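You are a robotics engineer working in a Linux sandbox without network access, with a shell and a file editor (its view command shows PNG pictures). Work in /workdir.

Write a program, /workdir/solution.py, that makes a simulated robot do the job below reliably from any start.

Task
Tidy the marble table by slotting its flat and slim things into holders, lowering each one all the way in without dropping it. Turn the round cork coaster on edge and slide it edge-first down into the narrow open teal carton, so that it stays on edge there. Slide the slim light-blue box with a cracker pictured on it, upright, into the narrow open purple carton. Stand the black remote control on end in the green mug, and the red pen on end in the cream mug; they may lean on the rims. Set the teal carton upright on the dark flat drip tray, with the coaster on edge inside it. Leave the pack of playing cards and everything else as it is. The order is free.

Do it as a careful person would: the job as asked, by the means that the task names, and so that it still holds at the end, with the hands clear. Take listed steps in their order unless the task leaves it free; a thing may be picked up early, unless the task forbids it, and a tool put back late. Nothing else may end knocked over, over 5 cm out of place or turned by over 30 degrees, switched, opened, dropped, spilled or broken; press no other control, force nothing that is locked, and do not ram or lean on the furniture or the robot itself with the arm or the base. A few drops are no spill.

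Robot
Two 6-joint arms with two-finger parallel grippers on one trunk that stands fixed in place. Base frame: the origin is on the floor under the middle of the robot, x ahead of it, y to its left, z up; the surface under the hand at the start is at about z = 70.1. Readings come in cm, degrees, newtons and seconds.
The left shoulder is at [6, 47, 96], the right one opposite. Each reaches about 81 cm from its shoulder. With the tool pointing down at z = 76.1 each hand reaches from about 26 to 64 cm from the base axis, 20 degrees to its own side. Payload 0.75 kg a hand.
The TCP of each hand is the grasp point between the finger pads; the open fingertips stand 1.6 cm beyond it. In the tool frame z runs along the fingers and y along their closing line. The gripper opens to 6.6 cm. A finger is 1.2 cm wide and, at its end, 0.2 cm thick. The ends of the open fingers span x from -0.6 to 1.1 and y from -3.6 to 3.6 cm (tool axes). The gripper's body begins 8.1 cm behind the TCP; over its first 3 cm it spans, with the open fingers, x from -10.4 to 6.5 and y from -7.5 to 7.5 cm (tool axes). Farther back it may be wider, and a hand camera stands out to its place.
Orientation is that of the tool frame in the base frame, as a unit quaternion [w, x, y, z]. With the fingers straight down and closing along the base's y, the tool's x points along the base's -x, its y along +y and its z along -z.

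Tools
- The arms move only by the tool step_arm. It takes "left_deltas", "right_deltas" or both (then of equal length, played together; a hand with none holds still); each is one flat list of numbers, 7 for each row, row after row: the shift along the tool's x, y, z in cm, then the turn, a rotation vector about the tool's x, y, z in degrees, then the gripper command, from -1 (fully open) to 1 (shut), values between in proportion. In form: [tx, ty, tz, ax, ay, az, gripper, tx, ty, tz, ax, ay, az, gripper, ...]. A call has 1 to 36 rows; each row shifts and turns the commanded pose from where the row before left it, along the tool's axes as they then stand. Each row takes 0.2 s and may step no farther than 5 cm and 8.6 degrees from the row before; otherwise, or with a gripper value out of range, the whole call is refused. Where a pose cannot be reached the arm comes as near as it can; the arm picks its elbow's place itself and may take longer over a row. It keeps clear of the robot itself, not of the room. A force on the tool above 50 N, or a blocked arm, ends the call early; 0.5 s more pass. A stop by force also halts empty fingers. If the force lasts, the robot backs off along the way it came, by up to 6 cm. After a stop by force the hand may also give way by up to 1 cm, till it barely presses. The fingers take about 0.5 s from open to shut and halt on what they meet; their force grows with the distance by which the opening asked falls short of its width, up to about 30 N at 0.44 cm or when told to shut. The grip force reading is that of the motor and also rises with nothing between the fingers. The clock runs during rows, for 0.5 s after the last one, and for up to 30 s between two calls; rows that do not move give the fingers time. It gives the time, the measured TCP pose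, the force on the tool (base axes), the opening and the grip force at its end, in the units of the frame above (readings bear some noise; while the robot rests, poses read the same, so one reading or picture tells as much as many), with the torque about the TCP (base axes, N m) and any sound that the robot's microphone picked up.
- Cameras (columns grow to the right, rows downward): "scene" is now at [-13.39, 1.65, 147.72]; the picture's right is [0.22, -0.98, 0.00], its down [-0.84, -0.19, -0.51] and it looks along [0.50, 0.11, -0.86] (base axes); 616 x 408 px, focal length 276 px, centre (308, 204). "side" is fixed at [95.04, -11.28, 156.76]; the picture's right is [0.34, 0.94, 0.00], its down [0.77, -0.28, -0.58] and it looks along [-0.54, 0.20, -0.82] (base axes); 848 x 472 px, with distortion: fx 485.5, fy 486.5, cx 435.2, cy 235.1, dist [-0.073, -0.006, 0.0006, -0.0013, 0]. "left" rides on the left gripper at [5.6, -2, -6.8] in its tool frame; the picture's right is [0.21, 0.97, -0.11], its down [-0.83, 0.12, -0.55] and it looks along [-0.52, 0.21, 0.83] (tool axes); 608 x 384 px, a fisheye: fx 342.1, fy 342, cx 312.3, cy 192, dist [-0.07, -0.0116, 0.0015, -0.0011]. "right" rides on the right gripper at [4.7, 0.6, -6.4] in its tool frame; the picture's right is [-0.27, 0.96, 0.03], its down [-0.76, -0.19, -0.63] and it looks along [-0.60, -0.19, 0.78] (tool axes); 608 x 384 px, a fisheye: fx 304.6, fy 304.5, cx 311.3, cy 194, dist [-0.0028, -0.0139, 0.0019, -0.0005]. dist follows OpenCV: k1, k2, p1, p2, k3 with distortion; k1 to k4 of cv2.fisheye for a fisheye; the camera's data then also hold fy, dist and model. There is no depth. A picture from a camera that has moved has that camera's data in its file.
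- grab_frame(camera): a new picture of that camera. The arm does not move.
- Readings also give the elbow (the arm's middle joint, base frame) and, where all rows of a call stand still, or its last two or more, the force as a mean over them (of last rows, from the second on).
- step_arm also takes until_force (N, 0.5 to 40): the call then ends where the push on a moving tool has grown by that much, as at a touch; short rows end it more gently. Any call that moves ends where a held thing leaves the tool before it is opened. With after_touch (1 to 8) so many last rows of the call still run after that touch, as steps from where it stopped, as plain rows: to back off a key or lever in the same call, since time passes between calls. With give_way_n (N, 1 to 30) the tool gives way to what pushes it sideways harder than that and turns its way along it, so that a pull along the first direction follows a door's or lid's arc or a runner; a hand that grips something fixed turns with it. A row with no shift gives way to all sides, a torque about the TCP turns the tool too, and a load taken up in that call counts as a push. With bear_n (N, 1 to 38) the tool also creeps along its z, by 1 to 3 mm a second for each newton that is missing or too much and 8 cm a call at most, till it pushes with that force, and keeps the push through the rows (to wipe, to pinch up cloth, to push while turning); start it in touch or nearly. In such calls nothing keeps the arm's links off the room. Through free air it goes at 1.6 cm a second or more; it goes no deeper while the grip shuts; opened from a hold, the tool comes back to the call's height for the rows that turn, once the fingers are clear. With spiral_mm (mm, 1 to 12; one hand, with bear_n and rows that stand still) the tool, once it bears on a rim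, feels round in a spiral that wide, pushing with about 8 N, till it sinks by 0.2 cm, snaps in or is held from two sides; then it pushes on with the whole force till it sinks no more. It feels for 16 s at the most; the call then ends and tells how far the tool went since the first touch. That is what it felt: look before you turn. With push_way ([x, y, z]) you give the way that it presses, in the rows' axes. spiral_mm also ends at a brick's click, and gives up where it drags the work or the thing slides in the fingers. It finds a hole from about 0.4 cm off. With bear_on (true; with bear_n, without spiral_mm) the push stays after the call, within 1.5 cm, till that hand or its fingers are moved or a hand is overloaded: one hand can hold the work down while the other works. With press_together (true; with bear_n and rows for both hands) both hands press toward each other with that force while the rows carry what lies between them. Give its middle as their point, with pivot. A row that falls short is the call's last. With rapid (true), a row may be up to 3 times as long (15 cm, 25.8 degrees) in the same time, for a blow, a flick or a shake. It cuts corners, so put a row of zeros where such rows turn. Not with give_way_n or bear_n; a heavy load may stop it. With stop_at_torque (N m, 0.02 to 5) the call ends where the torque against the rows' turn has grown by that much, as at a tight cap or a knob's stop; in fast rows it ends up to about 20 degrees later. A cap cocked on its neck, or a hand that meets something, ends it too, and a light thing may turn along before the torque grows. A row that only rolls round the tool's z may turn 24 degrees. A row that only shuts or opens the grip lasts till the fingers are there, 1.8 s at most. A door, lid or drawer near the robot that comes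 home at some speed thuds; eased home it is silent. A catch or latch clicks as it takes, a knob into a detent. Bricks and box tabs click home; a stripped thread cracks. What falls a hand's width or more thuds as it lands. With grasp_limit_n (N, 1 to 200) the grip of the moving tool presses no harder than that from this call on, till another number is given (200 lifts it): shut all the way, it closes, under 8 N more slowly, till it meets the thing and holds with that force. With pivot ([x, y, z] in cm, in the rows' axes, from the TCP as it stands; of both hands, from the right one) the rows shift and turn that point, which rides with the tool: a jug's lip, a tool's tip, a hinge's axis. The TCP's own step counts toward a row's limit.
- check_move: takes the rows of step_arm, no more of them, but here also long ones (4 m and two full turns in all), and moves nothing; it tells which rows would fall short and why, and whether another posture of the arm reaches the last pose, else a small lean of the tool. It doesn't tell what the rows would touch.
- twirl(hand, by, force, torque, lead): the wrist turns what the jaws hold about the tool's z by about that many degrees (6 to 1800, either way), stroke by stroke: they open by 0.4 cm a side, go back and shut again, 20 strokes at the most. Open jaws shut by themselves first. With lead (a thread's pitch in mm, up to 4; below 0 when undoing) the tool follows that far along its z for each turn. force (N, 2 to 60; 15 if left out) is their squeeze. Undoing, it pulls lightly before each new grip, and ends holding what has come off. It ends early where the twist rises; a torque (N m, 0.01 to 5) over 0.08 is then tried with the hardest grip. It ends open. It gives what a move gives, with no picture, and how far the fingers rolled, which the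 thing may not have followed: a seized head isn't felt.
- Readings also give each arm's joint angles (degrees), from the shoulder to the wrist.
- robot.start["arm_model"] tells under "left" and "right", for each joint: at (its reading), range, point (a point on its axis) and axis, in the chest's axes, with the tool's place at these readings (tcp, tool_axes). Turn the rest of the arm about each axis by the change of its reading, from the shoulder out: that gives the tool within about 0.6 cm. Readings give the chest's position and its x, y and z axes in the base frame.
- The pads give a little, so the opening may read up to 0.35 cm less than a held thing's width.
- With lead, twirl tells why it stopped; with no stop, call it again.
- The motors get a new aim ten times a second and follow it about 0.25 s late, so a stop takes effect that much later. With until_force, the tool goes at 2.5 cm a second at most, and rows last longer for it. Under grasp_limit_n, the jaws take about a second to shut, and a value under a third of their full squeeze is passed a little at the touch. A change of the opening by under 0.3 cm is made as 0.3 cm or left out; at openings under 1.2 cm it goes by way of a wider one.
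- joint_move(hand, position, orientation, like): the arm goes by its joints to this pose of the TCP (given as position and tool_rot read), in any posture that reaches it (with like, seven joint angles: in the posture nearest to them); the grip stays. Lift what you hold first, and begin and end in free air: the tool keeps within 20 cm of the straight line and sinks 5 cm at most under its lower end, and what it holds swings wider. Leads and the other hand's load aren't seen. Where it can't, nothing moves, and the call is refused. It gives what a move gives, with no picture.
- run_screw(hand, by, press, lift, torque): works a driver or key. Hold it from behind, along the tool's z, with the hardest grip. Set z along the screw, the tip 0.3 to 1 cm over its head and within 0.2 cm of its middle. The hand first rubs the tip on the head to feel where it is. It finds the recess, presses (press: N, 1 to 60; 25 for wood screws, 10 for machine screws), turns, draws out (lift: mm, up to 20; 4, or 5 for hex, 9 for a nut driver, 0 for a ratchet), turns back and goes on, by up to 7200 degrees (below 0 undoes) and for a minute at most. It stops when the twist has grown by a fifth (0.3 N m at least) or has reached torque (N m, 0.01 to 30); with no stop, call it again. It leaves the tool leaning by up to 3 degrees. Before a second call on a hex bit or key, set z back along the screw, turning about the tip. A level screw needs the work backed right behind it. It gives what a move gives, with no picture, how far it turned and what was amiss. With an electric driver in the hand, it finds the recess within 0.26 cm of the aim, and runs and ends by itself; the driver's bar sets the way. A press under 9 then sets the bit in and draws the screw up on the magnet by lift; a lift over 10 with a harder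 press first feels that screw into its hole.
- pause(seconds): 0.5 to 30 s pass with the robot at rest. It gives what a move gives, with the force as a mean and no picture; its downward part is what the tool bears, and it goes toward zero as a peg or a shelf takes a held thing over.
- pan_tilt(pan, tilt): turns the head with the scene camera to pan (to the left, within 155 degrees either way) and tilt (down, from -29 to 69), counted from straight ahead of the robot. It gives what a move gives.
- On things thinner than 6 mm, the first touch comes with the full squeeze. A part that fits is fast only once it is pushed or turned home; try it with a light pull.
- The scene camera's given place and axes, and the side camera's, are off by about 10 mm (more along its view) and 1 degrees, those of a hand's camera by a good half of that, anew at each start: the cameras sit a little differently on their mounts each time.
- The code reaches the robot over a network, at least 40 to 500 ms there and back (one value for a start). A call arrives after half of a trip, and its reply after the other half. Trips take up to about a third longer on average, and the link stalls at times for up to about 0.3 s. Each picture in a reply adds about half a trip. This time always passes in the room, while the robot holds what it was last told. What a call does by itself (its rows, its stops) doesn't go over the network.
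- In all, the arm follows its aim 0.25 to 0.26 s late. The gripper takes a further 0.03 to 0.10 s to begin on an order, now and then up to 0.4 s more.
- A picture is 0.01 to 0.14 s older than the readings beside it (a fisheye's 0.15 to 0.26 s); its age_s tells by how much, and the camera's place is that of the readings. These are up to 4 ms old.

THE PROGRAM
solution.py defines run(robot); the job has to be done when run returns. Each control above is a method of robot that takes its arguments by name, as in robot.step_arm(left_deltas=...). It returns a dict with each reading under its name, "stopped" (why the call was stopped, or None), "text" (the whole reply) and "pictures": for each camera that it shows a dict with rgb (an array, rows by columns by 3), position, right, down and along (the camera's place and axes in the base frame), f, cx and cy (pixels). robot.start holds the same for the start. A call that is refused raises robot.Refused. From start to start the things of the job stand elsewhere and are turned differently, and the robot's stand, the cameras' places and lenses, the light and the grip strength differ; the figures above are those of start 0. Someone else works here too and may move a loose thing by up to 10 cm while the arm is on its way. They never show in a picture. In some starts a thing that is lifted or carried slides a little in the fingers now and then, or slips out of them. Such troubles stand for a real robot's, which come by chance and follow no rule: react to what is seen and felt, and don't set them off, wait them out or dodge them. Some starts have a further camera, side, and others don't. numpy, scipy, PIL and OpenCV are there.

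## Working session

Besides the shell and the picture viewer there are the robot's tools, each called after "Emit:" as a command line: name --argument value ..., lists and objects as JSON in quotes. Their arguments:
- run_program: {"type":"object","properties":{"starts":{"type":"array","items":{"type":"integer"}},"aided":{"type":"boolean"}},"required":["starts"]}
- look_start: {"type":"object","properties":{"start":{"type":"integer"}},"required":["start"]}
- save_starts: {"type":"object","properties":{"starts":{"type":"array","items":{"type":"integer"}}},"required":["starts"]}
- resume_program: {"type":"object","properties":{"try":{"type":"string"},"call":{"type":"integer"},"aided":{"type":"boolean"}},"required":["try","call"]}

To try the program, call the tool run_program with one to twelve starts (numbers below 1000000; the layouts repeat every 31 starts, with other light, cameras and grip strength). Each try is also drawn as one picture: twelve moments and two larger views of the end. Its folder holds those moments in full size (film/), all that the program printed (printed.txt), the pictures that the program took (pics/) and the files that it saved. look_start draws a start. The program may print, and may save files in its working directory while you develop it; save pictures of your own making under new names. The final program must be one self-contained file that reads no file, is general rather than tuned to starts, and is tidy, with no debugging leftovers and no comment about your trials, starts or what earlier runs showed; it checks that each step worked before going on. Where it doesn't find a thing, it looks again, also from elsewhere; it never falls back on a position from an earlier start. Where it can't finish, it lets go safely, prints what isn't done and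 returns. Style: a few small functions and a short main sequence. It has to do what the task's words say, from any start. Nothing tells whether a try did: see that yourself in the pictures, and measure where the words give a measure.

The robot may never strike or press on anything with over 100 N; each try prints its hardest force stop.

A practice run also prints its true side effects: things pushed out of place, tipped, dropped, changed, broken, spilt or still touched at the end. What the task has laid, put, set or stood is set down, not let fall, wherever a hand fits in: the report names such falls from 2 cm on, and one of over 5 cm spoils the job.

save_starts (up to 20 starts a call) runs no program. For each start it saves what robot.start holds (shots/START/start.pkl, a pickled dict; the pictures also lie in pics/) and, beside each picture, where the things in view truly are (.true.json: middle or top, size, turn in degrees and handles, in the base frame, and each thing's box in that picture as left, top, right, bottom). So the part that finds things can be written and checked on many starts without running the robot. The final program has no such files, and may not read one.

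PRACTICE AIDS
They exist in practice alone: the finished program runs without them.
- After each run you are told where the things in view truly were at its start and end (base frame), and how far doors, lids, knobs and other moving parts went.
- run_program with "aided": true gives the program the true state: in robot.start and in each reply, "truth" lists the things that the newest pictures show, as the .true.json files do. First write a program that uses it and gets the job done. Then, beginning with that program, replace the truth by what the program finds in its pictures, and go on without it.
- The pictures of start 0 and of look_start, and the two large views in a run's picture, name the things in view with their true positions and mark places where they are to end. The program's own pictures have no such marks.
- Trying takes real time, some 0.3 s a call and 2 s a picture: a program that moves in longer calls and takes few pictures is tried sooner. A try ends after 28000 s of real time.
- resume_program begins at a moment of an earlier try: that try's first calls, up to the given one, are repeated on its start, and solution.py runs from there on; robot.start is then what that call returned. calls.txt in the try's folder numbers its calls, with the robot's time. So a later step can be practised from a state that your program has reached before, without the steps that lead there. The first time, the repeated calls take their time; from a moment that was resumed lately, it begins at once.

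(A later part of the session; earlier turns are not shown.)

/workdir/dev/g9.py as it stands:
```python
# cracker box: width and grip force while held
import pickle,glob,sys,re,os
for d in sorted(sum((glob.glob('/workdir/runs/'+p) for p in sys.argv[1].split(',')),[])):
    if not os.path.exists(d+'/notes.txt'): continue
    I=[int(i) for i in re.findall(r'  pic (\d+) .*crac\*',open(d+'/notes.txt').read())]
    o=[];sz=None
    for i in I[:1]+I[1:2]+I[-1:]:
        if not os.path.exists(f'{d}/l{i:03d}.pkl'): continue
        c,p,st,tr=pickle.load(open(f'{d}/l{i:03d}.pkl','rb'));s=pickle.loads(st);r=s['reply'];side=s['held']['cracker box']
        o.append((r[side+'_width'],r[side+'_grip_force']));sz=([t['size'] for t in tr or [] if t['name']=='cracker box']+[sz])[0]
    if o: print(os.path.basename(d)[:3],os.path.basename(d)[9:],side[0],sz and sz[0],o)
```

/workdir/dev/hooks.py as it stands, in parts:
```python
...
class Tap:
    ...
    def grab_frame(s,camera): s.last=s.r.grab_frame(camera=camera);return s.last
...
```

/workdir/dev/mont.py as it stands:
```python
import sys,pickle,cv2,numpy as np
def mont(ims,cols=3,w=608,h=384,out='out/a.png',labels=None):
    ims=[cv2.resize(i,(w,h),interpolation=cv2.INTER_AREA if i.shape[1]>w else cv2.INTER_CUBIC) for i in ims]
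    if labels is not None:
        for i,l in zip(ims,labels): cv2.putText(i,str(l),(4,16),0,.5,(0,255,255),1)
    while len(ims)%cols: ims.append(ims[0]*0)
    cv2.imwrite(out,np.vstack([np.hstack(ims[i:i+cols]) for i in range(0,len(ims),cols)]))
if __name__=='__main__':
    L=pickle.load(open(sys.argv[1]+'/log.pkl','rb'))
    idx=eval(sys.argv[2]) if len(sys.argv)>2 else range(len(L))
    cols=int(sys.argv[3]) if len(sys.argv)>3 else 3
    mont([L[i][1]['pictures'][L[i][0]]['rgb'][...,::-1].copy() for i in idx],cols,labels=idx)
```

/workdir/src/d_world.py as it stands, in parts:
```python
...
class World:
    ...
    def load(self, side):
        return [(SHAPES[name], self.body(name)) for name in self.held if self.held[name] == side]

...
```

Emit:
run_program --starts '[127,9,131,132,133,134,135,136,137,138,139,140]' --aided true

```text
start 127: the program ran to its end; ended at 629 s after 265 calls; force stops 0; side effects: none; picture: runs/039_start127/film.png
truly, at the start (base frame, cm): remote control middle [26.8, -12.9, 70.8], turned 178.0 degrees; pen middle [35.9, 8.3, 70.5], turned -106.0 degrees; coaster middle [44.1, 22.9, 77.6], turned -93.0 degrees; tea carton top [48.4, 4.5, 70.2], turned 79.0 degrees; cracker box middle [32.4, 32.3, 76.1], turned -88.0 degrees; tea carton top [44.1, 22.9, 70.2], turned -3.0 degrees; peppermint tea box middle [48.4, 4.5, 73.6], turned 79.0 degrees; drip tray middle [64.0, 10.2, 70.7], turned 84.0 degrees; pack of cards middle [41.0, -10.0, 80.5], turned -93.0 degrees; berry tea box middle [44.1, 22.9, 73.6], turned -3.0 degrees; mug middle [44.3, -10.2, 74.7], turned -3.0 degrees; mug middle [51.3, -19.9, 74.7], turned -13.0 degrees; embossed glass middle [67.5, 30.2, 75.4], turned -21.0 degrees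; embossed glass middle [63.1, 45.4, 75.4], turned -75.0 degrees; mug middle [37.1, -36.2, 74.7], turned -173.0 degrees; embossed glass middle [52.5, 57.7, 75.4], turned -64.0 degrees
truly, at the end (base frame, cm): remote control middle [38.6, -36.0, 79.4], turned -161.0 degrees; pen middle [51.1, -21.3, 77.4], turned -58.0 degrees; coaster middle [62.0, 11.4, 75.1], turned -123.0 degrees; tea carton top [63.8, 11.7, 70.5], turned 108.0 degrees; cracker box middle [44.3, 22.9, 76.4], turned 87.0 degrees; tea carton top [44.1, 22.9, 70.2], turned -3.0 degrees; peppermint tea box middle [63.8, 11.7, 73.9], turned 108.0 degrees; drip tray middle [64.0, 10.2, 70.7], turned 84.0 degrees

start 9: the program ran to its end; ended at 944 s after 495 calls; force stops 0; side effects: crackers box broken; picture: runs/039_start9/film.png
truly, at the start (base frame, cm): remote control middle [31.7, -11.7, 70.4], turned -170.0 degrees; mug top [38.4, -29.5, 70.2], turned 91.0 degrees; pen middle [28.3, 15.6, 70.0], turned -78.0 degrees; mug top [56.9, -15.1, 70.2], turned 118.0 degrees; coaster middle [41.6, 23.8, 77.2], turned -90.0 degrees; tea carton top [47.0, 9.4, 69.8], turned -85.0 degrees; cracker box middle [38.8, 39.4, 75.7], turned -135.0 degrees; tea carton top [41.6, 23.8, 69.8], turned 0.0 degrees; peppermint tea box middle [47.0, 9.4, 73.2], turned -85.0 degrees; drip tray middle [60.7, 10.3, 70.3], turned -87.0 degrees; pack of cards middle [40.3, -9.2, 79.9], turned -90.0 degrees; berry tea box middle [41.6, 23.8, 73.2], turned 0.0 degrees; mug middle [43.6, -9.2, 74.3], turned 0.0 degrees; embossed glass middle [52.4, 43.0, 74.9], turned -16.0 degrees; embossed glass middle [62.6, 30.1, 74.9], turned -2.0 degrees; mug middle [56.1, -13.5, 74.3], turned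 118.0 degrees
truly, at the end (base frame, cm): remote control middle [39.4, -29.7, 79.0], turned 151.0 degrees; mug top [38.4, -29.5, 70.2], turned 91.0 degrees; pen middle [54.7, -15.8, 76.9], turned -160.0 degrees; mug top [56.9, -15.1, 70.2], turned 118.0 degrees; coaster middle [56.5, 12.8, 74.7], turned -104.0 degrees; tea carton top [58.4, 13.3, 70.1], turned -87.0 degrees; cracker box middle [41.5, 23.6, 75.9], turned 91.0 degrees; peppermint tea box middle [58.4, 13.3, 73.5], turned -87.0 degrees; drip tray middle [60.7, 10.3, 70.3], turned -87.0 degrees; embossed glass middle [48.7, 58.7, 74.9], turned -130.0 degrees
Setback: the pen caught on the cream mug.
Setback: the pen caught on the cream mug.
Setback: the pen caught on the cream mug.
Setback: the pen caught on the cream mug.
Setback: the pen or the load has shifted.

start 131: the program ran to its end; ended at 577 s after 276 calls; force stops 0; side effects: none; picture: runs/039_start131/film.png
truly, at the start (base frame, cm): remote control middle [32.0, -8.5, 72.3], turned -167.0 degrees; mug top [36.1, -23.1, 72.1], turned -146.0 degrees; pen middle [28.2, 14.6, 71.9], turned 76.0 degrees; coaster middle [43.6, 30.3, 79.4], turned -89.0 degrees; tea carton top [45.9, 10.0, 71.7], turned -149.0 degrees; cracker box middle [38.4, 49.3, 77.8], turned -96.0 degrees; tea carton top [43.6, 30.3, 71.7], turned 1.0 degrees; peppermint tea box middle [45.9, 10.0, 75.3], turned -149.0 degrees; drip tray middle [68.7, 19.8, 72.2], turned 103.0 degrees; pack of cards middle [42.4, -2.7, 81.9], turned -89.0 degrees; mug middle [45.7, -2.7, 76.2], turned 1.0 degrees; mug middle [34.7, -24.2, 76.2], turned -146.0 degrees; berry tea box middle [43.6, 30.3, 75.3], turned 1.0 degrees; mug middle [60.3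, -7.9, 76.2], turned -112.0 degrees; embossed glass middle [65.3, 39.3, 76.7], turned 17.0 degrees; embossed glass middle [57.2, 52.6, 76.7], turned -59.0 degrees
truly, at the end (base frame, cm): remote control middle [36.6, -23.4, 80.9], turned 168.0 degrees; mug top [36.1, -23.1, 72.1], turned -146.0 degrees; pen middle [60.5, -5.5, 78.0], turned 121.0 degrees; coaster middle [64.9, 20.5, 76.9], turned -117.0 degrees; tea carton top [66.9, 21.1, 72.0], turned -76.0 degrees; cracker box middle [43.8, 30.3, 78.1], turned 90.0 degrees; peppermint tea box middle [66.9, 21.1, 75.6], turned -76.0 degrees; drip tray middle [68.7, 19.8, 72.2], turned 103.0 degrees; embossed glass middle [55.4, 69.2, 76.7], turned -112.0 degrees

start 132: the program ran to its end; ended at 700 s after 321 calls; force stops 0; side effects: crackers box broken; picture: runs/039_start132/film.png
truly, at the start (base frame, cm): remote control middle [22.7, -15.4, 72.1], turned -179.0 degrees; pen middle [28.0, 5.0, 71.7], turned -143.0 degrees; mug top [55.6, -10.0, 71.9], turned 138.0 degrees; coaster middle [33.6, 24.8, 78.9], turned -84.0 degrees; tea carton top [39.8, 6.4, 71.5], turned 82.0 degrees; cracker box middle [22.8, 37.5, 77.4], turned 177.0 degrees; tea carton top [33.6, 24.8, 71.5], turned 6.0 degrees; peppermint tea box middle [39.8, 6.4, 74.9], turned 82.0 degrees; drip tray middle [60.3, 21.0, 72.0], turned 27.0 degrees; pack of cards middle [35.5, -8.2, 81.6], turned -84.0 degrees; berry tea box middle [33.6, 24.8, 74.9], turned 6.0 degrees; mug middle [38.7, -7.9, 76.0], turned 6.0 degrees; embossed glass middle [55.6, 36.2, 76.5], turned 56.0 degrees; embossed glass middle [49.7, 45.8, 76.5], turned -12.0 degrees; mug middle [38.2, -26.2, 76.0], turned 157.0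 degrees; mug middle [54.3, -8.8, 76.0], turned 138.0 degrees
truly, at the end (base frame, cm): remote control middle [41.4, -27.9, 80.3], turned -125.0 degrees; mug top [39.9, -26.9, 71.9], turned 157.0 degrees; pen middle [54.6, -9.7, 77.8], turned -57.0 degrees; mug top [55.6, -10.0, 71.9], turned 138.0 degrees; coaster middle [57.6, 23.2, 76.5], turned -177.0 degrees; tea carton top [58.6, 21.8, 71.8], turned 25.0 degrees; cracker box middle [34.2, 25.2, 77.7], turned -83.0 degrees; tea carton top [33.6, 24.8, 71.5], turned 6.0 degrees; peppermint tea box middle [58.6, 21.8, 75.2], turned 25.0 degrees; drip tray middle [60.3, 21.0, 72.0], turned 27.0 degrees; embossed glass middle [44.8, 63.1, 76.5], turned -72.0 degrees
truly, parts that move: tea box flap turns from 0 (shut) to 160 (open) degrees: 80 at the start, 80 to 80 on the way, 80 at the end

start 133: the program ran to its end; ended at 631 s after 291 calls; force stops 0; side effects: none; picture: runs/039_start133/film.png
truly, at the start (base frame, cm): remote control middle [31.7, -11.7, 70.4], turned -170.0 degrees; pen middle [28.3, 15.6, 70.0], turned -78.0 degrees; mug top [56.9, -15.1, 70.2], turned 118.0 degrees; coaster middle [41.6, 23.8, 77.2], turned -90.0 degrees; cracker box middle [38.8, 39.4, 75.7], turned -135.0 degrees; tea carton top [41.6, 23.8, 69.8], turned 0.0 degrees; peppermint tea box middle [47.0, 9.4, 73.2], turned -85.0 degrees; drip tray middle [60.7, 10.3, 70.3], turned -87.0 degrees; pack of cards middle [40.3, -9.2, 79.9], turned -90.0 degrees; berry tea box middle [41.6, 23.8, 73.2], turned 0.0 degrees; mug middle [43.6, -9.2, 74.3], turned 0.0 degrees; embossed glass middle [52.4, 43.0, 74.9], turned -16.0 degrees; embossed glass middle [62.6, 30.1, 74.9],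 turned -2.0 degrees; mug middle [38.3, -27.7, 74.3], turned 91.0 degrees; mug middle [56.1, -13.5, 74.3], turned 118.0 degrees; embossed glass middle [48.7, 58.7, 74.9], turned -130.0 degrees
truly, at the end (base frame, cm): remote control middle [38.8, -29.8, 79.0], turned 156.0 degrees; pen middle [56.7, -14.2, 76.1], turned 103.0 degrees; coaster middle [56.5, 13.1, 74.8], turned -116.0 degrees; tea carton top [58.3, 13.2, 70.1], turned -86.0 degrees; cracker box middle [41.6, 23.7, 75.9], turned 91.0 degrees; tea carton top [41.6, 23.8, 69.8], turned 0.0 degrees; peppermint tea box middle [58.3, 13.2, 73.5], turned -86.0 degrees; drip tray middle [60.7, 10.3, 70.3], turned -87.0 degrees; embossed glass middle [48.7, 58.7, 74.9], turned -130.0 degrees

start 134: the program ran to its end; ended at 576 s after 261 calls; force stops 0; side effects: none; picture: runs/039_start134/film.png
truly, at the start (base frame, cm): remote control middle [33.5, -10.2, 70.4], turned 14.0 degrees; mug top [48.9, -20.9, 70.2], turned 103.0 degrees; pen middle [30.3, 10.0, 70.0], turned 99.0 degrees; mug top [59.0, -7.2, 70.2], turned 91.0 degrees; coaster middle [43.0, 29.5, 77.4], turned -86.0 degrees; tea carton top [44.8, 8.8, 69.8], turned -167.0 degrees; cracker box middle [41.3, 57.7, 75.8], turned -166.0 degrees; tea carton top [43.0, 29.5, 69.8], turned 4.0 degrees; peppermint tea box middle [44.8, 8.8, 73.3], turned -167.0 degrees; drip tray middle [63.5, 19.0, 70.3], turned -83.0 degrees; pack of cards middle [43.7, -3.5, 80.0], turned -86.0 degrees; mug middle [47.0, -3.3, 74.3], turned 4.0 degrees; berry tea box middle [43.0, 29.5, 73.3], turned 4.0 degrees; mug middle [48.5, -19.2, 74.3], turned 103.0 degrees; mug middle [59.0, -5.4, 74.3], turned 91.0 degrees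; embossed glass middle [52.7, 51.4, 74.9], turned 29.0 degrees
truly, at the end (base frame, cm): remote control middle [48.8, -21.0, 79.0], turned 99.0 degrees; mug top [48.9, -20.9, 70.2], turned 103.0 degrees; pen middle [58.5, -6.4, 76.1], turned 117.0 degrees; mug top [59.0, -7.2, 70.2], turned 91.0 degrees; coaster middle [59.3, 20.7, 74.9], turned -155.0 degrees; tea carton top [61.3, 20.5, 70.1], turned -82.0 degrees; cracker box middle [43.1, 29.8, 76.1], turned -87.0 degrees; peppermint tea box middle [61.3, 20.5, 73.6], turned -82.0 degrees; drip tray middle [63.5, 19.0, 70.3], turned -83.0 degrees; embossed glass middle [50.8, 63.1, 74.9], turned -122.0 degrees

start 135: the program ran to its end; ended at 1053 s after 503 calls; force stops 0; side effects: none; picture: runs/039_start135/film.png
truly, at the start (base frame, cm): remote control middle [22.4, -3.9, 71.6], turned -178.0 degrees; pen middle [24.8, 12.9, 71.3], turned -153.0 degrees; mug top [53.7, -9.0, 71.5], turned 74.0 degrees; coaster middle [36.8, 26.0, 78.3], turned -91.0 degrees; cracker box middle [39.6, 48.6, 76.8], turned 42.0 degrees; tea carton top [36.8, 26.0, 71.0], turned -1.0 degrees; peppermint tea box middle [40.1, 5.1, 74.4], turned 103.0 degrees; drip tray middle [62.2, 13.2, 71.5], turned 12.0 degrees; pack of cards middle [34.9, -7.0, 81.3], turned -91.0 degrees; mug middle [38.2, -7.0, 75.5], turned -1.0 degrees; embossed glass middle [50.7, 38.2, 76.2], turned -6.0 degrees; berry tea box middle [36.8, 26.0, 74.4], turned -1.0 degrees; embossed glass middle [59.9, 32.4, 76.2], turned -35.0 degrees; mug middle [54.2, -7.3, 75.5], turned 74.0 degrees; mug middle [36.0, -28.4, 75.5], turned -74.0 degrees; embossed glass middle [58.5, 51.7, 76.2], turned -62.0 degrees
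truly, at the end (base frame, cm): remote control middle [29.6, 14.5, 71.6], turned -49.0 degrees; pen middle [52.9, -8.6, 77.4], turned -65.0 degrees; mug top [53.7, -9.0, 71.5], turned 74.0 degrees; coaster middle [60.3, 16.2, 75.9], turned 141.0 degrees; tea carton top [60.5, 14.4, 71.3], turned -169.0 degrees; cracker box middle [37.0, 25.8, 77.1], turned -90.0 degrees; tea carton top [36.8, 25.8, 71.0], turned -2.0 degrees; peppermint tea box middle [60.5, 14.4, 74.7], turned -169.0 degrees; drip tray middle [62.2, 13.2, 71.5], turned 12.0 degrees; embossed glass middle [48.6, 63.2, 76.2], turned -133.0 degrees
truly, parts that move: tea box flap turns from 0 (shut) to 160 (open) degrees: 80 at the start, 80 to 80 on the way, 80 at the end; left table drawer slides from 0 (shut) to 440 (open) mm: 0 at the start, 0 to 0 on the way, 0 at the end
Setback: the remote does not show where it should.
Setback: the remote or the load has shifted.
Setback: the remote does not show where it should.
Setback: the remote or the load has shifted.
Setback: the remote does not show where it should.
Setback: the remote or the load has shifted.
Setback: the remote does not show where it should.
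Setback: the remote or the load has shifted.
Setback: the remote or the load has shifted.
Setback: the remote is not where it was.
Setback: the remote is not where it was.
Setback: the remote is not where it was.
Setback: the remote is not where it was.
Setback: the remote is not where it was.
Not done: putting the remote in its place, the green mug.

start 136: the program ran to its end; ended at 541 s after 274 calls; force stops 0; side effects: none; picture: runs/039_start136/film.png
truly, at the start (base frame, cm): remote control middle [25.7, -22.4, 71.3], turned -178.0 degrees; pen middle [24.3, -2.3, 70.9], turned 98.0 degrees; coaster middle [36.3, 17.8, 78.3], turned -84.0 degrees; tea carton top [36.4, 2.0, 70.7], turned -53.0 degrees; cracker box middle [28.4, 34.7, 76.7], turned -165.0 degrees; tea carton top [36.3, 17.8, 70.7], turned 6.0 degrees; peppermint tea box middle [36.4, 2.0, 74.2], turned -53.0 degrees; drip tray middle [64.2, 14.6, 71.2], turned 177.0 degrees; pack of cards middle [38.6, -15.1, 80.8], turned -84.0 degrees; berry tea box middle [36.3, 17.8, 74.2], turned 6.0 degrees; embossed glass middle [49.2, 32.6, 75.8], turned 14.0 degrees; mug middle [41.8, -14.8, 75.2], turned 6.0 degrees; embossed glass middle [59.9, 30.3, 75.8], turned 27.0 degrees; mug middle [41.9, -34.3, 75.2], turned -82.0 degrees; mug middle [57.5, -15.4, 75.2], turned -77.0 degrees; embossed glass middle [55.6, 50.6, 75.8], turned -60.0 degrees
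truly, at the end (base frame, cm): remote control middle [40.3, -31.3, 79.1], turned -133.0 degrees; pen middle [57.2, -14.4, 77.0], turned 106.0 degrees; coaster middle [62.9, 14.2, 75.8], turned -147.0 degrees; tea carton top [63.0, 16.3, 71.0], turned -3.0 degrees; cracker box middle [36.6, 17.9, 77.0], turned 97.0 degrees; tea carton top [36.3, 17.7, 70.7], turned 6.0 degrees; peppermint tea box middle [63.0, 16.3, 74.5], turned -3.0 degrees; drip tray middle [64.2, 14.6, 71.2], turned 177.0 degrees; embossed glass middle [47.0, 58.8, 75.8], turned -106.0 degrees
Setback: the pen or the load has shifted.

start 137: the program ran to its end; ended at 583 s after 264 calls; force stops 0; side effects: none; picture: runs/039_start137/film.png
truly, at the start (base frame, cm): remote control middle [31.2, -55.5, 71.9], turned 78.0 degrees; mug top [19.6, -68.6, 71.7], turned -30.0 degrees; pen middle [26.5, -34.9, 71.5], turned -10.0 degrees; coaster middle [37.7, -11.5, 78.6], turned -96.0 degrees; tea carton top [34.3, -24.8, 71.3], turned 173.0 degrees; cracker box middle [37.4, 4.8, 77.1], turned 113.0 degrees; peppermint tea box middle [34.3, -24.8, 74.7], turned 173.0 degrees; drip tray middle [62.2, -26.6, 71.8], turned 155.0 degrees; berry tea box middle [37.7, -11.5, 74.7], turned -6.0 degrees; pack of cards middle [32.5, -44.1, 81.5], turned -96.0 degrees; embossed glass middle [51.0, 1.3, 76.4], turned 13.0 degrees; mug middle [35.8, -44.5, 75.8], turned -6.0 degrees; embossed glass middle [59.9, -6.0, 76.4], turned 18.0 degrees; mug middle [46.9, -52.0, 75.8], turned -88.0 degrees; embossed glass middle [54.7, 25.7, 76.4], turned -38.0 degrees; embossed glass middle [67.7, 2.5, 76.4], turned 109.0 degrees
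truly, at the end (base frame, cm): remote control middle [19.5, -68.9, 80.5], turned 110.0 degrees; mug top [19.6, -68.6, 71.7], turned -30.0 degrees; pen middle [45.2, -51.7, 78.5], turned -156.0 degrees; mug top [46.9, -50.2, 71.7], turned -88.0 degrees; coaster middle [59.7, -27.7, 76.1], turned -162.0 degrees; tea carton top [60.9, -26.4, 71.6], turned 143.0 degrees; cracker box middle [37.7, -11.5, 77.3], turned 83.0 degrees; peppermint tea box middle [60.9, -26.4, 75.0], turned 143.0 degrees; drip tray middle [62.2, -26.6, 71.8], turned 155.0 degrees; mug middle [21.2, -69.5, 75.8], turned -30.0 degrees; pack of cards middle [32.5, -44.1, 81.5], turned -96.0 degrees; crisp box middle [47.0, -74.8, 73.1], turned -104.0 degrees; mug middle [35.8, -44.5, 75.8], turned -6.0 degrees; mug middle [46.9, -52.0, 75.8], turned -88.0 degrees; tea box flap middle [64.6, -69.0, 85.3], turned to 75.1 degrees (shut 0.0, open 160.0)
truly, parts that move: tea box flap turns from 0 (shut) to 160 (open) degrees: 75.1 at the start, 75.1 to 75.1 on the way, 75.1 at the end

start 138: the program ran to its end; ended at 551 s after 279 calls; force stops 0; side effects: none; picture: runs/039_start138/film.png
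truly, at the start (base frame, cm): remote control middle [23.4, -2.3, 72.3], turned -171.0 degrees; pen middle [29.4, 6.4, 71.9], turned 83.0 degrees; mug top [51.8, -2.0, 72.1], turned 119.0 degrees; coaster middle [36.0, 40.1, 79.0], turned -90.0 degrees; tea carton top [34.3, 27.5, 71.7], turned -26.0 degrees; cracker box middle [27.1, 55.9, 77.5], turned 97.0 degrees; tea carton top [36.0, 40.1, 71.7], turned 0.0 degrees; peppermint tea box middle [34.3, 27.5, 75.1], turned -26.0 degrees; drip tray middle [65.7, 31.7, 72.2], turned 14.0 degrees; pack of cards middle [34.7, 7.1, 81.8], turned -90.0 degrees; mug middle [38.0, 7.1, 76.1], turned 0.0 degrees; berry tea box middle [36.0, 40.1, 75.1], turned 0.0 degrees; mug middle [34.4, -19.2, 76.1], turned -143.0 degrees; mug middle [50.9, -0.4, 76.1], turned 119.0 degrees; embossed glass middle [57.3, 48.4, 76.6], turned 26.0 degrees; embossed glass middle [53.5, 62.1, 76.6], turned -11.0 degrees
truly, at the end (base frame, cm): remote control middle [36.7, -19.5, 80.1], turned -145.0 degrees; pen middle [52.1, -2.7, 78.0], turned 111.0 degrees; coaster middle [65.1, 29.3, 76.6], turned -102.0 degrees; tea carton top [64.9, 31.1, 72.0], turned -178.0 degrees; cracker box middle [35.9, 40.3, 77.8], turned 91.0 degrees; tea carton top [36.0, 40.1, 71.7], turned 0.0 degrees; peppermint tea box middle [64.9, 31.1, 75.4], turned -178.0 degrees; drip tray middle [65.7, 31.7, 72.2], turned 14.0 degrees; embossed glass middle [46.5, 73.1, 76.6], turned -64.0 degrees; embossed glass middle [53.5, 62.1, 76.6], turned -11.0 degrees
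truly, parts that move: tea box flap turns from 0 (shut) to 160 (open) degrees: 80 at the start, 80 to 80 on the way, 80 at the end

start 139: the program ran to its end; ended at 580 s after 276 calls; force stops 0; side effects: crackers box broken; picture: runs/039_start139/film.png
truly, at the start (base frame, cm): remote control middle [28.7, -3.4, 71.2], turned -157.0 degrees; mug top [31.7, -23.6, 71.0], turned -138.0 degrees; pen middle [28.7, 15.8, 70.8], turned 76.0 degrees; mug top [55.2, -6.5, 71.0], turned 92.0 degrees; coaster middle [40.1, 34.7, 78.1], turned -87.0 degrees; cracker box middle [29.1, 47.1, 76.6], turned 122.0 degrees; tea carton top [40.1, 34.7, 70.6], turned 3.0 degrees; peppermint tea box middle [44.1, 18.5, 74.1], turned 89.0 degrees; drip tray middle [67.9, 23.7, 71.1], turned 8.0 degrees; pack of cards middle [40.4, 1.7, 80.9], turned -87.0 degrees; mug middle [43.6, 1.9, 75.1], turned 3.0 degrees; berry tea box middle [40.1, 34.7, 74.1], turned 3.0 degrees; mug middle [30.4, -24.8, 75.1], turned -138.0 degrees; mug middle [55.1, -4.7, 75.1], turned 92.0 degrees; embossed glass middle [52.8, 55.0, 75.4], turned 27.0 degrees; embossed glass middle [59.9, 41.2, 75.4], turned 78.0 degrees
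truly, at the end (base frame, cm): remote control middle [32.0, -23.6, 79.8], turned -161.0 degrees; pen middle [54.4, -7.1, 76.9], turned -135.0 degrees; coaster middle [63.9, 26.8, 75.7], turned 87.0 degrees; tea carton top [64.0, 24.8, 70.9], turned -174.0 degrees; cracker box middle [39.9, 34.9, 76.9], turned -84.0 degrees; peppermint tea box middle [64.0, 24.8, 74.4], turned -174.0 degrees; drip tray middle [67.9, 23.7, 71.1], turned 8.0 degrees; embossed glass middle [51.2, 71.3, 75.4], turned -55.0 degrees
truly, parts that move: tea box flap turns from 0 (shut) to 160 (open) degrees: 79.9 at the start, 79.9 to 79.9 on the way, 79.9 at the end

start 140: the program ran to its end; ended at 723 s after 281 calls; force stops 0; side effects: none; picture: runs/039_start140/film.png
truly, at the start (base frame, cm): remote control middle [25.2, -8.6, 72.3], turned -158.0 degrees; pen middle [32.5, 4.7, 71.9], turned 160.0 degrees; mug top [52.4, -12.4, 72.1], turned -73.0 degrees; coaster middle [41.5, 28.1, 79.3], turned -95.0 degrees; tea carton top [42.7, 15.1, 71.7], turned -19.0 degrees; cracker box middle [45.7, 38.8, 77.7], turned 172.0 degrees; tea carton top [41.5, 28.1, 71.7], turned -5.0 degrees; peppermint tea box middle [42.7, 15.1, 75.2], turned -19.0 degrees; drip tray middle [65.6, 13.7, 72.2], turned -101.0 degrees; pack of cards middle [36.9, -4.6, 81.8], turned -95.0 degrees; mug middle [40.2, -4.9, 76.1], turned -5.0 degrees; berry tea box middle [41.5, 28.1, 75.2], turned -5.0 degrees; embossed glass middle [59.4, 39.2, 76.3], turned 0.0 degrees; mug middle [53.0, -14.2, 76.1], turned -73.0 degrees; embossed glass middle [56.3, 56.9, 76.3], turned -143.0 degrees; embossed glass middle [70.8, 33.9, 76.3], turned -4.0 degrees
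truly, at the end (base frame, cm): remote control middle [34.6, -32.2, 80.8], turned -176.0 degrees; pen middle [53.5, -12.7, 78.0], turned 11.0 degrees; coaster middle [64.6, 14.6, 76.8], turned 131.0 degrees; tea carton top [66.6, 14.8, 72.0], turned -77.0 degrees; cracker box middle [41.7, 27.7, 78.0], turned -96.0 degrees; tea carton top [41.4, 27.8, 71.7], turned -7.0 degrees; peppermint tea box middle [66.6, 14.8, 75.5], turned -77.0 degrees; drip tray middle [65.6, 13.7, 72.2], turned -101.0 degrees
Setback: the pen has been moved.
```

```bash
cd /workdir && for d in runs/039_*; do echo -n "$(basename $d): "; grep "^touch" $d/notes.txt | awk '{printf "(%s %s %s%s) ", $2,$3,$4,($5=="None"?"":" STOP")}'; echo; done; python3 dev/g9.py '039*'
```

```text
039_start127: (3.86 3.95 0.1) (3.81 3.78 0.2) (3.76 3.71 1.1) (3.71 3.67 2.0) (3.66 3.67 2.2) 
039_start131: (3.99 3.92 0.2) (3.94 3.92 0.3) (3.89 3.89 0.6) (3.84 3.74 3.2) 
039_start132: (3.9 4.06 0.1) (3.85 3.79 0.6) (3.8 3.8 0.3) (3.75 3.76 1.7) (3.7 3.86 0.1) (3.65 3.66 0.0) (3.6 3.76 0.1) (3.55 3.46 0.2) (3.5 3.66 0.1) (3.45 3.46 0.1) (3.4 3.56 0.1) (3.35 3.37 0.4) (3.3 3.47 0.0) (3.25 3.28 0.0) (3.2 3.18 0.0) (3.15 3.08 0.0) (3.1 3.08 0.1) (3.05 3.1 0.1) (3.0 2.99 0.2) 
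039_start133: (3.87 3.87 0.7) (3.82 3.87 0.1) (3.77 3.78 0.4) (3.72 3.72 0.5) (3.67 3.84 0.2) (3.62 3.57 5.1) 
039_start134: (3.92 3.98 0.1) (3.87 3.81 1.4) (3.82 3.78 2.0) (3.77 3.78 3.1) 
039_start135: (3.8 3.8 0.4) (3.75 3.73 1.6) (3.7 3.73 0.8) (3.65 3.7 2.1) 
039_start136: (3.95 4.08 0.3) (3.9 3.9 0.5) (3.85 3.91 0.3) (3.8 3.86 3.0) 
039_start137: (3.79 3.86 0.2) (3.74 3.7 1.1) (3.69 3.72 0.7) (3.64 3.82 0.3) (3.59 3.67 4.0) 
039_start138: (3.83 3.97 0.1) (3.78 3.78 0.0) (3.73 3.71 1.1) (3.68 3.7 2.0) (3.63 3.66 2.8) 
039_start139: (3.9 4.06 0.0) (3.85 3.81 1.6) (3.8 3.81 0.0) (3.75 3.91 0.0) (3.7 3.71 0.0) (3.65 3.81 0.0) (3.6 3.6 0.1) (3.55 3.71 0.1) (3.5 3.47 2.2) 
039_start140: (3.97 3.98 0.3) (3.92 3.91 0.4) (3.87 3.91 0.0) (3.82 3.84 3.0) 
039_start9: (3.86 3.95 0.0) (3.81 3.78 0.6) (3.76 3.72 1.0) (3.71 3.7 1.7) (3.66 3.7 0.0) (3.61 3.58 0.0) (3.56 3.58 0.1) (3.51 3.5 0.1) (3.46 3.5 0.4) (3.41 3.33 0.1) (3.36 3.33 0.2) (3.31 3.28 1.4) (3.26 3.19 3.9) 
039 127 l 3.8 [(3.46, 3.2), (3.46, 2.5), (3.46, 3.6)]
039 131 l 3.9 [(3.74, 3.0), (3.74, 3.3), (3.74, 3.8)]
039 132 l 3.8 [(2.88, 3.6), (2.88, 3.8), (2.88, 3.6)]
039 133 l 3.8 [(3.57, 5.0), (3.57, 5.2), (3.57, 4.9)]
039 134 l 3.9 [(3.78, 3.3), (3.78, 2.5), (3.78, 2.9)]
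039 135 l 3.7 [(3.7, 2.8), (3.7, 3.1), (3.7, 3.1)]
039 136 l 3.9 [(3.86, 3.0), (3.86, 2.8), (3.86, 3.0)]
039 137 r 3.7 [(3.67, 4.0), (3.67, 4.3), (3.67, 4.2)]
039 138 l 3.8 [(3.66, 2.1), (3.66, 2.4), (3.66, 2.8)]
039 139 l 3.8 [(3.42, 4.0), (3.42, 4.0), (3.42, 4.2)]
039 140 l 3.9 [(3.84, 3.5), (3.84, 2.9), (3.84, 3.3)]
039 9 l 3.8 [(3.19, 4.2), (3.19, 3.6), (3.19, 3.8)]
```

```bash
cd /workdir && cat > solution.py <<'E'
import time
def run(robot):
    def rd(r): return (r.get('time_s'),r.get('left_width'),r.get('left_grip_force'))
    def go(w,n=2,d=0,**o):
        r=robot.step_arm(left_deltas=[d,0,0,0,0,0,1-2*w/6.6]*n,**o)
        if r['stopped']: print(r['stopped'])
        return rd(r)
    print(robot.check_move(left_deltas=[0,0,0,0,0,0,-1])['text'][:200])
    def peek():
        return rd(robot.grab_frame(camera='scene'))
    for L in (1,2,4,7):
        print('L',L,go(6.6,3),go(0,1,0.2,grasp_limit_n=L),peek(),peek(),peek(),*[go(0,1,0.2*(-1)**k) for k in range(1,6)])
    for L in (1,4):
        print('N',L,[(go(6.6,3)[1],go(0,n,0.2*(-1)**n,grasp_limit_n=L)[1]) for n in range(1,9)])
E
```

```text
(no output)
```

Emit:
run_program --starts '[132]' --aided true

```text
start 132: the program ran to its end; ended at 105 s after 73 calls; force stops 0; side effects: none; picture: runs/040_start132/film.png
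truly, at the start (base frame, cm): remote control middle [22.7, -15.4, 72.1], turned -179.0 degrees; pen middle [28.0, 5.0, 71.7], turned -143.0 degrees; mug top [55.6, -10.0, 71.9], turned 138.0 degrees; coaster middle [33.6, 24.8, 78.9], turned -84.0 degrees; tea carton top [39.8, 6.4, 71.5], turned 82.0 degrees; cracker box middle [22.8, 37.5, 77.4], turned 177.0 degrees; tea carton top [33.6, 24.8, 71.5], turned 6.0 degrees; peppermint tea box middle [39.8, 6.4, 74.9], turned 82.0 degrees; drip tray middle [60.3, 21.0, 72.0], turned 27.0 degrees; pack of cards middle [35.5, -8.2, 81.6], turned -84.0 degrees; berry tea box middle [33.6, 24.8, 74.9], turned 6.0 degrees; mug middle [38.7, -7.9, 76.0], turned 6.0 degrees; embossed glass middle [55.6, 36.2, 76.5], turned 56.0 degrees; embossed glass middle [49.7, 45.8, 76.5], turned -12.0 degrees; mug middle [38.2, -26.2, 76.0], turned 157.0 degrees; mug middle [54.3, -8.8, 76.0], turned 138.0 degrees
truly, at the end (base frame, cm): remote control middle [22.7, -15.4, 72.1], turned -179.0 degrees; pen middle [28.0, 5.0, 71.7], turned -143.0 degrees; mug top [55.6, -10.0, 71.9], turned 138.0 degrees; coaster middle [33.6, 24.8, 78.9], turned -84.0 degrees; tea carton top [39.8, 6.4, 71.5], turned 82.0 degrees; cracker box middle [22.8, 37.5, 77.4], turned 177.0 degrees; tea carton top [33.6, 24.8, 71.5], turned 6.0 degrees; peppermint tea box middle [39.8, 6.4, 74.9], turned 82.0 degrees; drip tray middle [60.3, 21.0, 72.0], turned 27.0 degrees; pack of cards middle [35.5, -8.2, 81.6], turned -84.0 degrees; berry tea box middle [33.6, 24.8, 74.9], turned 6.0 degrees; mug middle [38.7, -7.9, 76.0], turned 6.0 degrees; embossed glass middle [55.6, 36.2, 76.5], turned 56.0 degrees; embossed glass middle [49.7, 45.8, 76.5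], turned -12.0 degrees; mug middle [38.2, -26.2, 76.0], turned 157.0 degrees; mug middle [54.3, -8.8, 76.0], turned 138.0 degrees
every row is in reach
L 1 (1.6, 6.6, 0.0) (3.3, 4.8, 0.1) (None, None, None) (None, None, None) (None, None, None) (5.7, 1.2, 0.1) (6.8, 0.0, 0.0) (7.8, 0.0, 0.0) (8.8, 0.0, 0.1) (9.9, 0.0, 0.0)
L 2 (12.1, 6.58, 0.1) (13.7, 4.78, 0.1) (None, None, None) (None, None, None) (None, None, None) (16.1, 1.18, 0.0) (17.1, 0.0, 0.2) (18.2, 0.0, 0.0) (19.2, 0.0, 0.1) (20.2, 0.0, 0.0)
L 4 (22.5, 6.58, 0.1) (24.0, 5.08, 0.1) (None, None, None) (None, None, None) (None, None, None) (27.0, 0.0, 0.2) (28.0, 0.0, 0.0) (29.0, 0.0, 0.1) (30.0, 0.0, 0.1) (31.1, 0.0, 0.1)
L 7 (33.3, 6.59, 0.0) (34.8, 4.82, 0.2) (None, None, None) (None, None, None) (None, None, None) (37.3, 1.22, 0.0) (38.4, 0.06, 0.1) (39.4, 0.06, 0.0) (40.4, 0.06, 0.1) (41.4, 0.06, 0.1)
N 1 [(6.6, 5.1), (6.6, 5.4), (6.6, 4.81), (6.6, 4.8), (6.6, 4.5), (6.6, 3.91), (6.6, 3.91), (6.6, 3.6)]
N 4 [(6.58, 5.08), (6.58, 5.38), (6.58, 5.08), (6.58, 4.49), (6.59, 4.49), (6.59, 4.19), (6.55, 3.89), (6.55, 3.55)]
```

```bash
cd /workdir && grep -n -A24 "> pick remote" runs/039_start127/notes.txt | cut -c1-120 | tail -14; grep -E " (39[0-9]|4[0-2][0-9])\." runs/039_start127/calls.txt | tr '\n' ';'
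```

```text
212-  pic 62 r 432 crac purp crea remo pen  
213-confirm remote True [-0.  0.  0.  0. -0.  0.] [-0.   0.2  0.1 -0.6  0.3  0.1]
214-         move r 1 to [ 49.  26. 118.  26.  35. -59.] miss [0.38 0.33 0.33] w 6.61
215-         move r 1 to [ 49.  26. 118.  26.  35. -59.] miss [0.04 0.04 0.03] w 6.61
216-         move r 8 to [ 49.  34. 117.  31.  29. -65.] miss [-0.07  0.1   0.27] w 6.54
217-  pic 63 r 439 purp remo pen  
218-confirm remote True [-0.  0.  0. -0. -0. -0.] [ 0.  -0.1  0.2  0.3 -0.4  0.1]
219-         move r 1 to [ 49.  34. 117.  31.  29. -65.] miss [0.08 0.28 0.29] w 4.51
220-  pic 64 r 443 purp remo* pen   T:[-2.2 -0.5  2.1] err [-0.1 -0.4  0.2] tilt 0 z70.0
221-{'purple carton', 'pen', 'remote'}
222-         move r 18 to [ 49.  14. 116.  19.  48. -51.] miss [-0.16  0.04 -0.03] w 4.51
223-  pic 65 r 449 crac purp crea remo* pen   T:[-2.  -0.5  2.1] err [ 0.1 -0.5  0.2] tilt 0 z82.6
224-> slot_in remote
225-         move r 24 to [ 43.  28. 101. -56. 110. -41.] miss [ 0.13  0.19 -0.08] w 4.51
166 391.8 s step_arm;167 392.1 s grab_frame;168 393.5 s grab_frame;169 396.5 s step_arm;170 398.0 s step_arm;171 399.2 s step_arm;172 402.9 s step_arm;173 403.2 s grab_frame;174 412.9 s step_arm;175 414.2 s step_arm;176 419.3 s step_arm;177 419.6 s grab_frame;178 423.8 s step_arm;179 425.7 s step_arm;180 426.1 s grab_frame;181 428.7 s step_arm;
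```

```bash
cd /workdir && grep -E " (43[5-9]|44[0-3])\." runs/039_start127/calls.txt | tr '\n' ';'; cat > solution.py <<'E'
def run(robot):
    k=[1]
    def go(w,n=2,d=0,**o):
        rows=[]
        for i in range(n): k[0]*=-1;rows+=[0,0,d*k[0],0,0,0,1-2*w/6.6]
        r=robot.step_arm(right_deltas=rows,**o)
        return '%.2f/%.1f%s'%(r['right_width'],r['right_grip_force'],'!' if r['stopped'] else '')
    print(go(0,3,grasp_limit_n=200))
    for L in (1,4):
        for s in (6.5,6.4,6.3):
            o=[]
            for n in range(2,13):
                a=go(s,2);o.append(go(0,n,0.05,grasp_limit_n=L))
            print(L,s,a,*o)
E
```

```text
187 436.1 s step_arm;188 438.9 s step_arm;189 439.1 s grab_frame;190 441.8 s step_arm;191 443.1 s step_arm;192 443.3 s grab_frame;
```

Emit:
resume_program --try "039_start127" --call 189

```text
start 127: the program ran to its end; ended at 742 s after 133 calls; force stops 0; side effects: remote is still touched; picture: runs/041_start127/film.png
truly, at the start (base frame, cm): remote control middle [26.8, -12.9, 70.8], turned 178.0 degrees; pen middle [35.9, 8.3, 70.5], turned -106.0 degrees; coaster middle [44.1, 22.9, 77.6], turned -93.0 degrees; tea carton top [48.4, 4.5, 70.2], turned 79.0 degrees; cracker box middle [32.4, 32.3, 76.1], turned -88.0 degrees; tea carton top [44.1, 22.9, 70.2], turned -3.0 degrees; peppermint tea box middle [48.4, 4.5, 73.6], turned 79.0 degrees; drip tray middle [64.0, 10.2, 70.7], turned 84.0 degrees; pack of cards middle [41.0, -10.0, 80.5], turned -93.0 degrees; berry tea box middle [44.1, 22.9, 73.6], turned -3.0 degrees; mug middle [44.3, -10.2, 74.7], turned -3.0 degrees; mug middle [51.3, -19.9, 74.7], turned -13.0 degrees; embossed glass middle [67.5, 30.2, 75.4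], turned -21.0 degrees; embossed glass middle [63.1, 45.4, 75.4], turned -75.0 degrees; mug middle [37.1, -36.2, 74.7], turned -173.0 degrees; embossed glass middle [52.5, 57.7, 75.4], turned -64.0 degrees
truly, at the end (base frame, cm): remote control middle [27.5, -11.5, 70.8], turned 166.0 degrees; pen middle [35.9, 8.3, 70.5], turned -106.0 degrees; coaster middle [62.0, 11.4, 75.1], turned -123.0 degrees; tea carton top [63.8, 11.7, 70.5], turned 108.0 degrees; cracker box middle [44.3, 22.9, 76.4], turned 87.0 degrees; tea carton top [44.1, 22.9, 70.2], turned -3.0 degrees; peppermint tea box middle [63.8, 11.7, 73.9], turned 108.0 degrees; drip tray middle [64.0, 10.2, 70.7], turned 84.0 degrees; mug middle [44.3, -10.2, 74.7], turned -3.0 degrees; pack of cards middle [41.0, -10.0, 80.5], turned -93.0 degrees; mug middle [51.3, -19.9, 74.7], turned -13.0 degrees; mug middle [37.1, -36.2, 74.7], turned -173.0 degrees; crisp box middle [54.4, -38.2, 72.1], turned -148.0 degrees; folded paper middle [66.9, -17.0, 70.5], its own corners [[67.2, -10.7, 71.2], [66.0, -23.3, 70.0], [66.7, -23.3, 70.0], [67.8, -10.7, 71.2]], 100% lying open; berry tea box middle [44.1, 22.9, 73.6], turned -3.0 degrees
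4.51/33.5
1 6.5 6.26/0.0 4.62/2.0 4.62/1.9 4.62/3.4 4.62/3.5 4.62/3.6 4.62/3.2 4.62/3.9 4.65/2.3 4.62/3.3 4.65/3.3 4.65/3.2
1 6.4 6.12/0.0 4.65/1.9 4.65/3.2 4.65/3.1 4.65/3.3 4.65/3.3 4.72/0.9 4.69/2.9 4.69/3.3 4.72/1.0 4.69/3.4 4.69/1.1
1 6.3 6.12/0.0 4.69/2.6 4.72/1.2 4.72/2.1 4.69/3.2 4.72/3.2 4.72/2.7 4.72/3.0 4.72/2.6 4.72/3.4 4.72/3.4 4.76/3.4
4 6.5 6.23/0.0 4.72/5.8 4.76/2.9 4.72/5.3 4.76/5.5 4.76/4.1 4.72/5.8 4.76/4.2 4.76/2.1 4.79/3.9 4.79/4.3 4.79/4.3
4 6.4 6.12/0.1 4.79/3.9 4.79/4.3 4.83/3.9 4.83/3.9 4.87/4.0 4.87/4.2 4.87/4.9 4.87/5.8 4.87/4.0 4.87/3.3 4.90/4.5
4 6.3 6.05/0.0 4.90/5.1 4.90/4.5 4.93/3.3 4.90/5.9 4.93/6.0 4.93/5.5 4.93/3.8 4.93/4.1 4.97/4.0 4.97/4.5 4.97/3.7
```

```bash
cd /workdir && for s in 132 139 9; do t=$(grep -B12 "^touch" runs/039_start$s/notes.txt | grep "  pic" | head -3 | tail -1 | awk '{print $4}'); grep -B6 -m1 "^touch" runs/039_start$s/notes.txt | grep "  pic" | tail -1 | cut -c1-40; t=$(grep -B6 -m1 "^touch" runs/039_start$s/notes.txt | grep "  pic" | tail -1 | awk '{print $4}'); awk -v t=$t '$2>t-2 && $2<t+3' runs/039_start$s/calls.txt | tr '\n' ';'; echo; done; cat > solution.py <<'E'
def run(robot):
    def go(w,n=2,**o):
        r=robot.step_arm(left_deltas=[0,0,0,0,0,0,1-2*w/6.6]*n,**o)
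        return r['left_width'],r['left_grip_force'],'!' if r['stopped'] else ''
    f=lambda b:'%.2f/%.1f%s'%b
    go(6.6,grasp_limit_n=200)
    for gap in (0.4,0.7,1.5):
        print(gap,*['%.2f: %s %s |'%(w,f(go(w+gap)),f(go(w))) for w in (5.0,4.95,4.9,4.85,4.8,4.75)])
    for rep in range(3):
        o=[]
        for k in range(14):
            w=round(3.9-0.05*k,2)
            a=go(w+(1.5,0.7,0.4)[rep]);b=go(w);o.append('%.2f: %s |'%(w,f(b)))
            if b[1]>3: break
        print(*o,f(go(w)),f(go(w,8)))
E
```

```text
  pic 47 l 318 crac  
134 318.5 s step_arm;135 318.8 s grab_frame;
  pic 47 l 282 crac purp  
130 282.1 s step_arm;131 282.3 s grab_frame;
  pic 47 l 280 crac purp pen  
129 279.5 s step_arm;130 279.6 s grab_frame;
```

Emit:
resume_program --try "039_start132" --call 135

```text
start 132: the program ran to its end; ended at 414 s after 67 calls; force stops 0; side effects: crackers box is still touched; picture: runs/042_start132/film.png
truly, at the start (base frame, cm): remote control middle [22.7, -15.4, 72.1], turned -179.0 degrees; pen middle [28.0, 5.0, 71.7], turned -143.0 degrees; mug top [55.6, -10.0, 71.9], turned 138.0 degrees; coaster middle [33.6, 24.8, 78.9], turned -84.0 degrees; tea carton top [39.8, 6.4, 71.5], turned 82.0 degrees; cracker box middle [22.8, 37.5, 77.4], turned 177.0 degrees; tea carton top [33.6, 24.8, 71.5], turned 6.0 degrees; peppermint tea box middle [39.8, 6.4, 74.9], turned 82.0 degrees; drip tray middle [60.3, 21.0, 72.0], turned 27.0 degrees; pack of cards middle [35.5, -8.2, 81.6], turned -84.0 degrees; berry tea box middle [33.6, 24.8, 74.9], turned 6.0 degrees; mug middle [38.7, -7.9, 76.0], turned 6.0 degrees; embossed glass middle [55.6, 36.2, 76.5], turned 56.0 degrees; embossed glass middle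 [49.7, 45.8, 76.5], turned -12.0 degrees; mug middle [38.2, -26.2, 76.0], turned 157.0 degrees; mug middle [54.3, -8.8, 76.0], turned 138.0 degrees
truly, at the end (base frame, cm): remote control middle [22.7, -15.4, 72.1], turned -179.0 degrees; pen middle [28.0, 5.0, 71.7], turned -143.0 degrees; coaster middle [57.6, 23.2, 76.5], turned -177.0 degrees; tea carton top [58.6, 21.8, 71.8], turned 25.0 degrees; cracker box middle [22.8, 37.5, 77.4], turned 178.0 degrees; tea carton top [33.6, 24.8, 71.5], turned 6.0 degrees; peppermint tea box middle [58.6, 21.8, 75.2], turned 25.0 degrees; drip tray middle [60.3, 21.0, 72.0], turned 27.0 degrees; berry tea box middle [33.6, 24.8, 74.9], turned 6.0 degrees; embossed glass middle [49.7, 45.8, 76.5], turned -12.0 degrees; embossed glass middle [55.6, 36.2, 76.5], turned 56.0 degrees; embossed glass middle [44.8, 63.1, 76.5], turned -72.0 degrees; embossed glass middle [51.8, 56.8, 76.5], turned -47.0 degrees; embossed glass middle [67.0, 40.2, 76.5], turned 109.0 degrees
truly, parts that move: tea box flap turns from 0 (shut) to 160 (open) degrees: 80 at the start, 80 to 80 on the way, 80 at the end
0.4 5.00: 5.36/0.1 4.96/0.0 | 4.95: 5.36/0.0 4.96/0.0 | 4.90: 5.26/0.0 4.86/0.2 | 4.85: 5.26/0.2 4.86/0.1 | 4.80: 5.16/0.1 4.76/0.1 | 4.75: 5.16/0.1 4.76/0.1 |
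0.7 5.00: 5.66/0.0 4.96/0.2 | 4.95: 5.66/0.1 4.96/0.0 | 4.90: 5.56/0.0 4.86/0.0 | 4.85: 5.56/0.0 4.86/0.1 | 4.80: 5.46/0.1 4.76/0.1 | 4.75: 5.46/0.1 4.76/0.1 |
1.5 5.00: 6.46/0.0 4.96/0.1 | 4.95: 6.46/0.1 4.96/0.2 | 4.90: 6.36/0.1 4.86/0.0 | 4.85: 6.36/0.1 4.86/0.1 | 4.80: 6.26/0.0 4.76/0.1 | 4.75: 6.26/0.0 4.76/0.1 |
3.90: 3.88/0.5 | 3.85: 3.88/0.6 | 3.80: 3.79/1.2 | 3.75: 3.67/5.0 | 3.67/4.9 3.67/5.0
3.90: 3.88/0.3 | 3.85: 3.88/0.1 | 3.80: 3.79/0.4 | 3.75: 3.66/4.6 | 3.66/5.1 3.66/5.3
3.90: 3.88/0.6 | 3.85: 3.88/0.4 | 3.80: 3.79/0.3 | 3.75: 3.66/5.2 | 3.66/5.1 3.66/5.3
```

```bash
cd /workdir && cat > /tmp/a.py <<'E'
import pickle,glob,re,os,collections,numpy as np
exec(open('/workdir/dev/lib.py').read())
S=collections.defaultdict(list)
for d in sorted(glob.glob('runs/03[59]*')):
    for i in re.findall(r'  pic (\d+) .*\*',open(d+'/notes.txt').read()):
        f=f'{d}/l{int(i):03d}.pkl'
        if not os.path.exists(f): continue
        s=pickle.loads(pickle.load(open(f,'rb'))[2]);r=s['reply']
        for n,side in s['held'].items(): S[n].append((r[side+'_width'],r[side+'_grip_force']))
for n,v in S.items(): print(n,np.percentile(v,[0,5,50,95,100],axis=0).T.round(2).tolist())
E
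python3 /tmp/a.py; grep -n "job.width\|\.width\b" src/*.py | grep -v "width()" 
```

```text
teal carton [[0.23, 0.24, 0.26, 0.48, 0.49], [7.2, 8.1, 10.5, 11.9, 12.6]]
coaster [[0.45, 0.45, 0.47, 0.49, 0.5], [20.9, 22.6, 25.45, 28.32, 28.7]]
cracker box [[2.88, 3.19, 3.7, 3.89, 3.89], [1.8, 2.4, 3.2, 4.4, 5.5]]
remote [[4.48, 4.49, 4.52, 4.54, 4.56], [20.5, 23.52, 32.6, 33.4, 33.5]]
pen [[0.76, 0.79, 0.87, 1.12, 1.15], [16.8, 17.6, 19.3, 22.09, 22.3]]
src/h_jobs.py:154:            else -upright * (job.opening - job.width) / 2)
src/h_jobs.py:157:            arm.touch_softly(job.width * world.size(name), job.force)
src/h_jobs.py:171:    out = overhang(np.r_[place(world.body(name), SHAPES[name].corners), place(tool, hand_points(job.width))])
```

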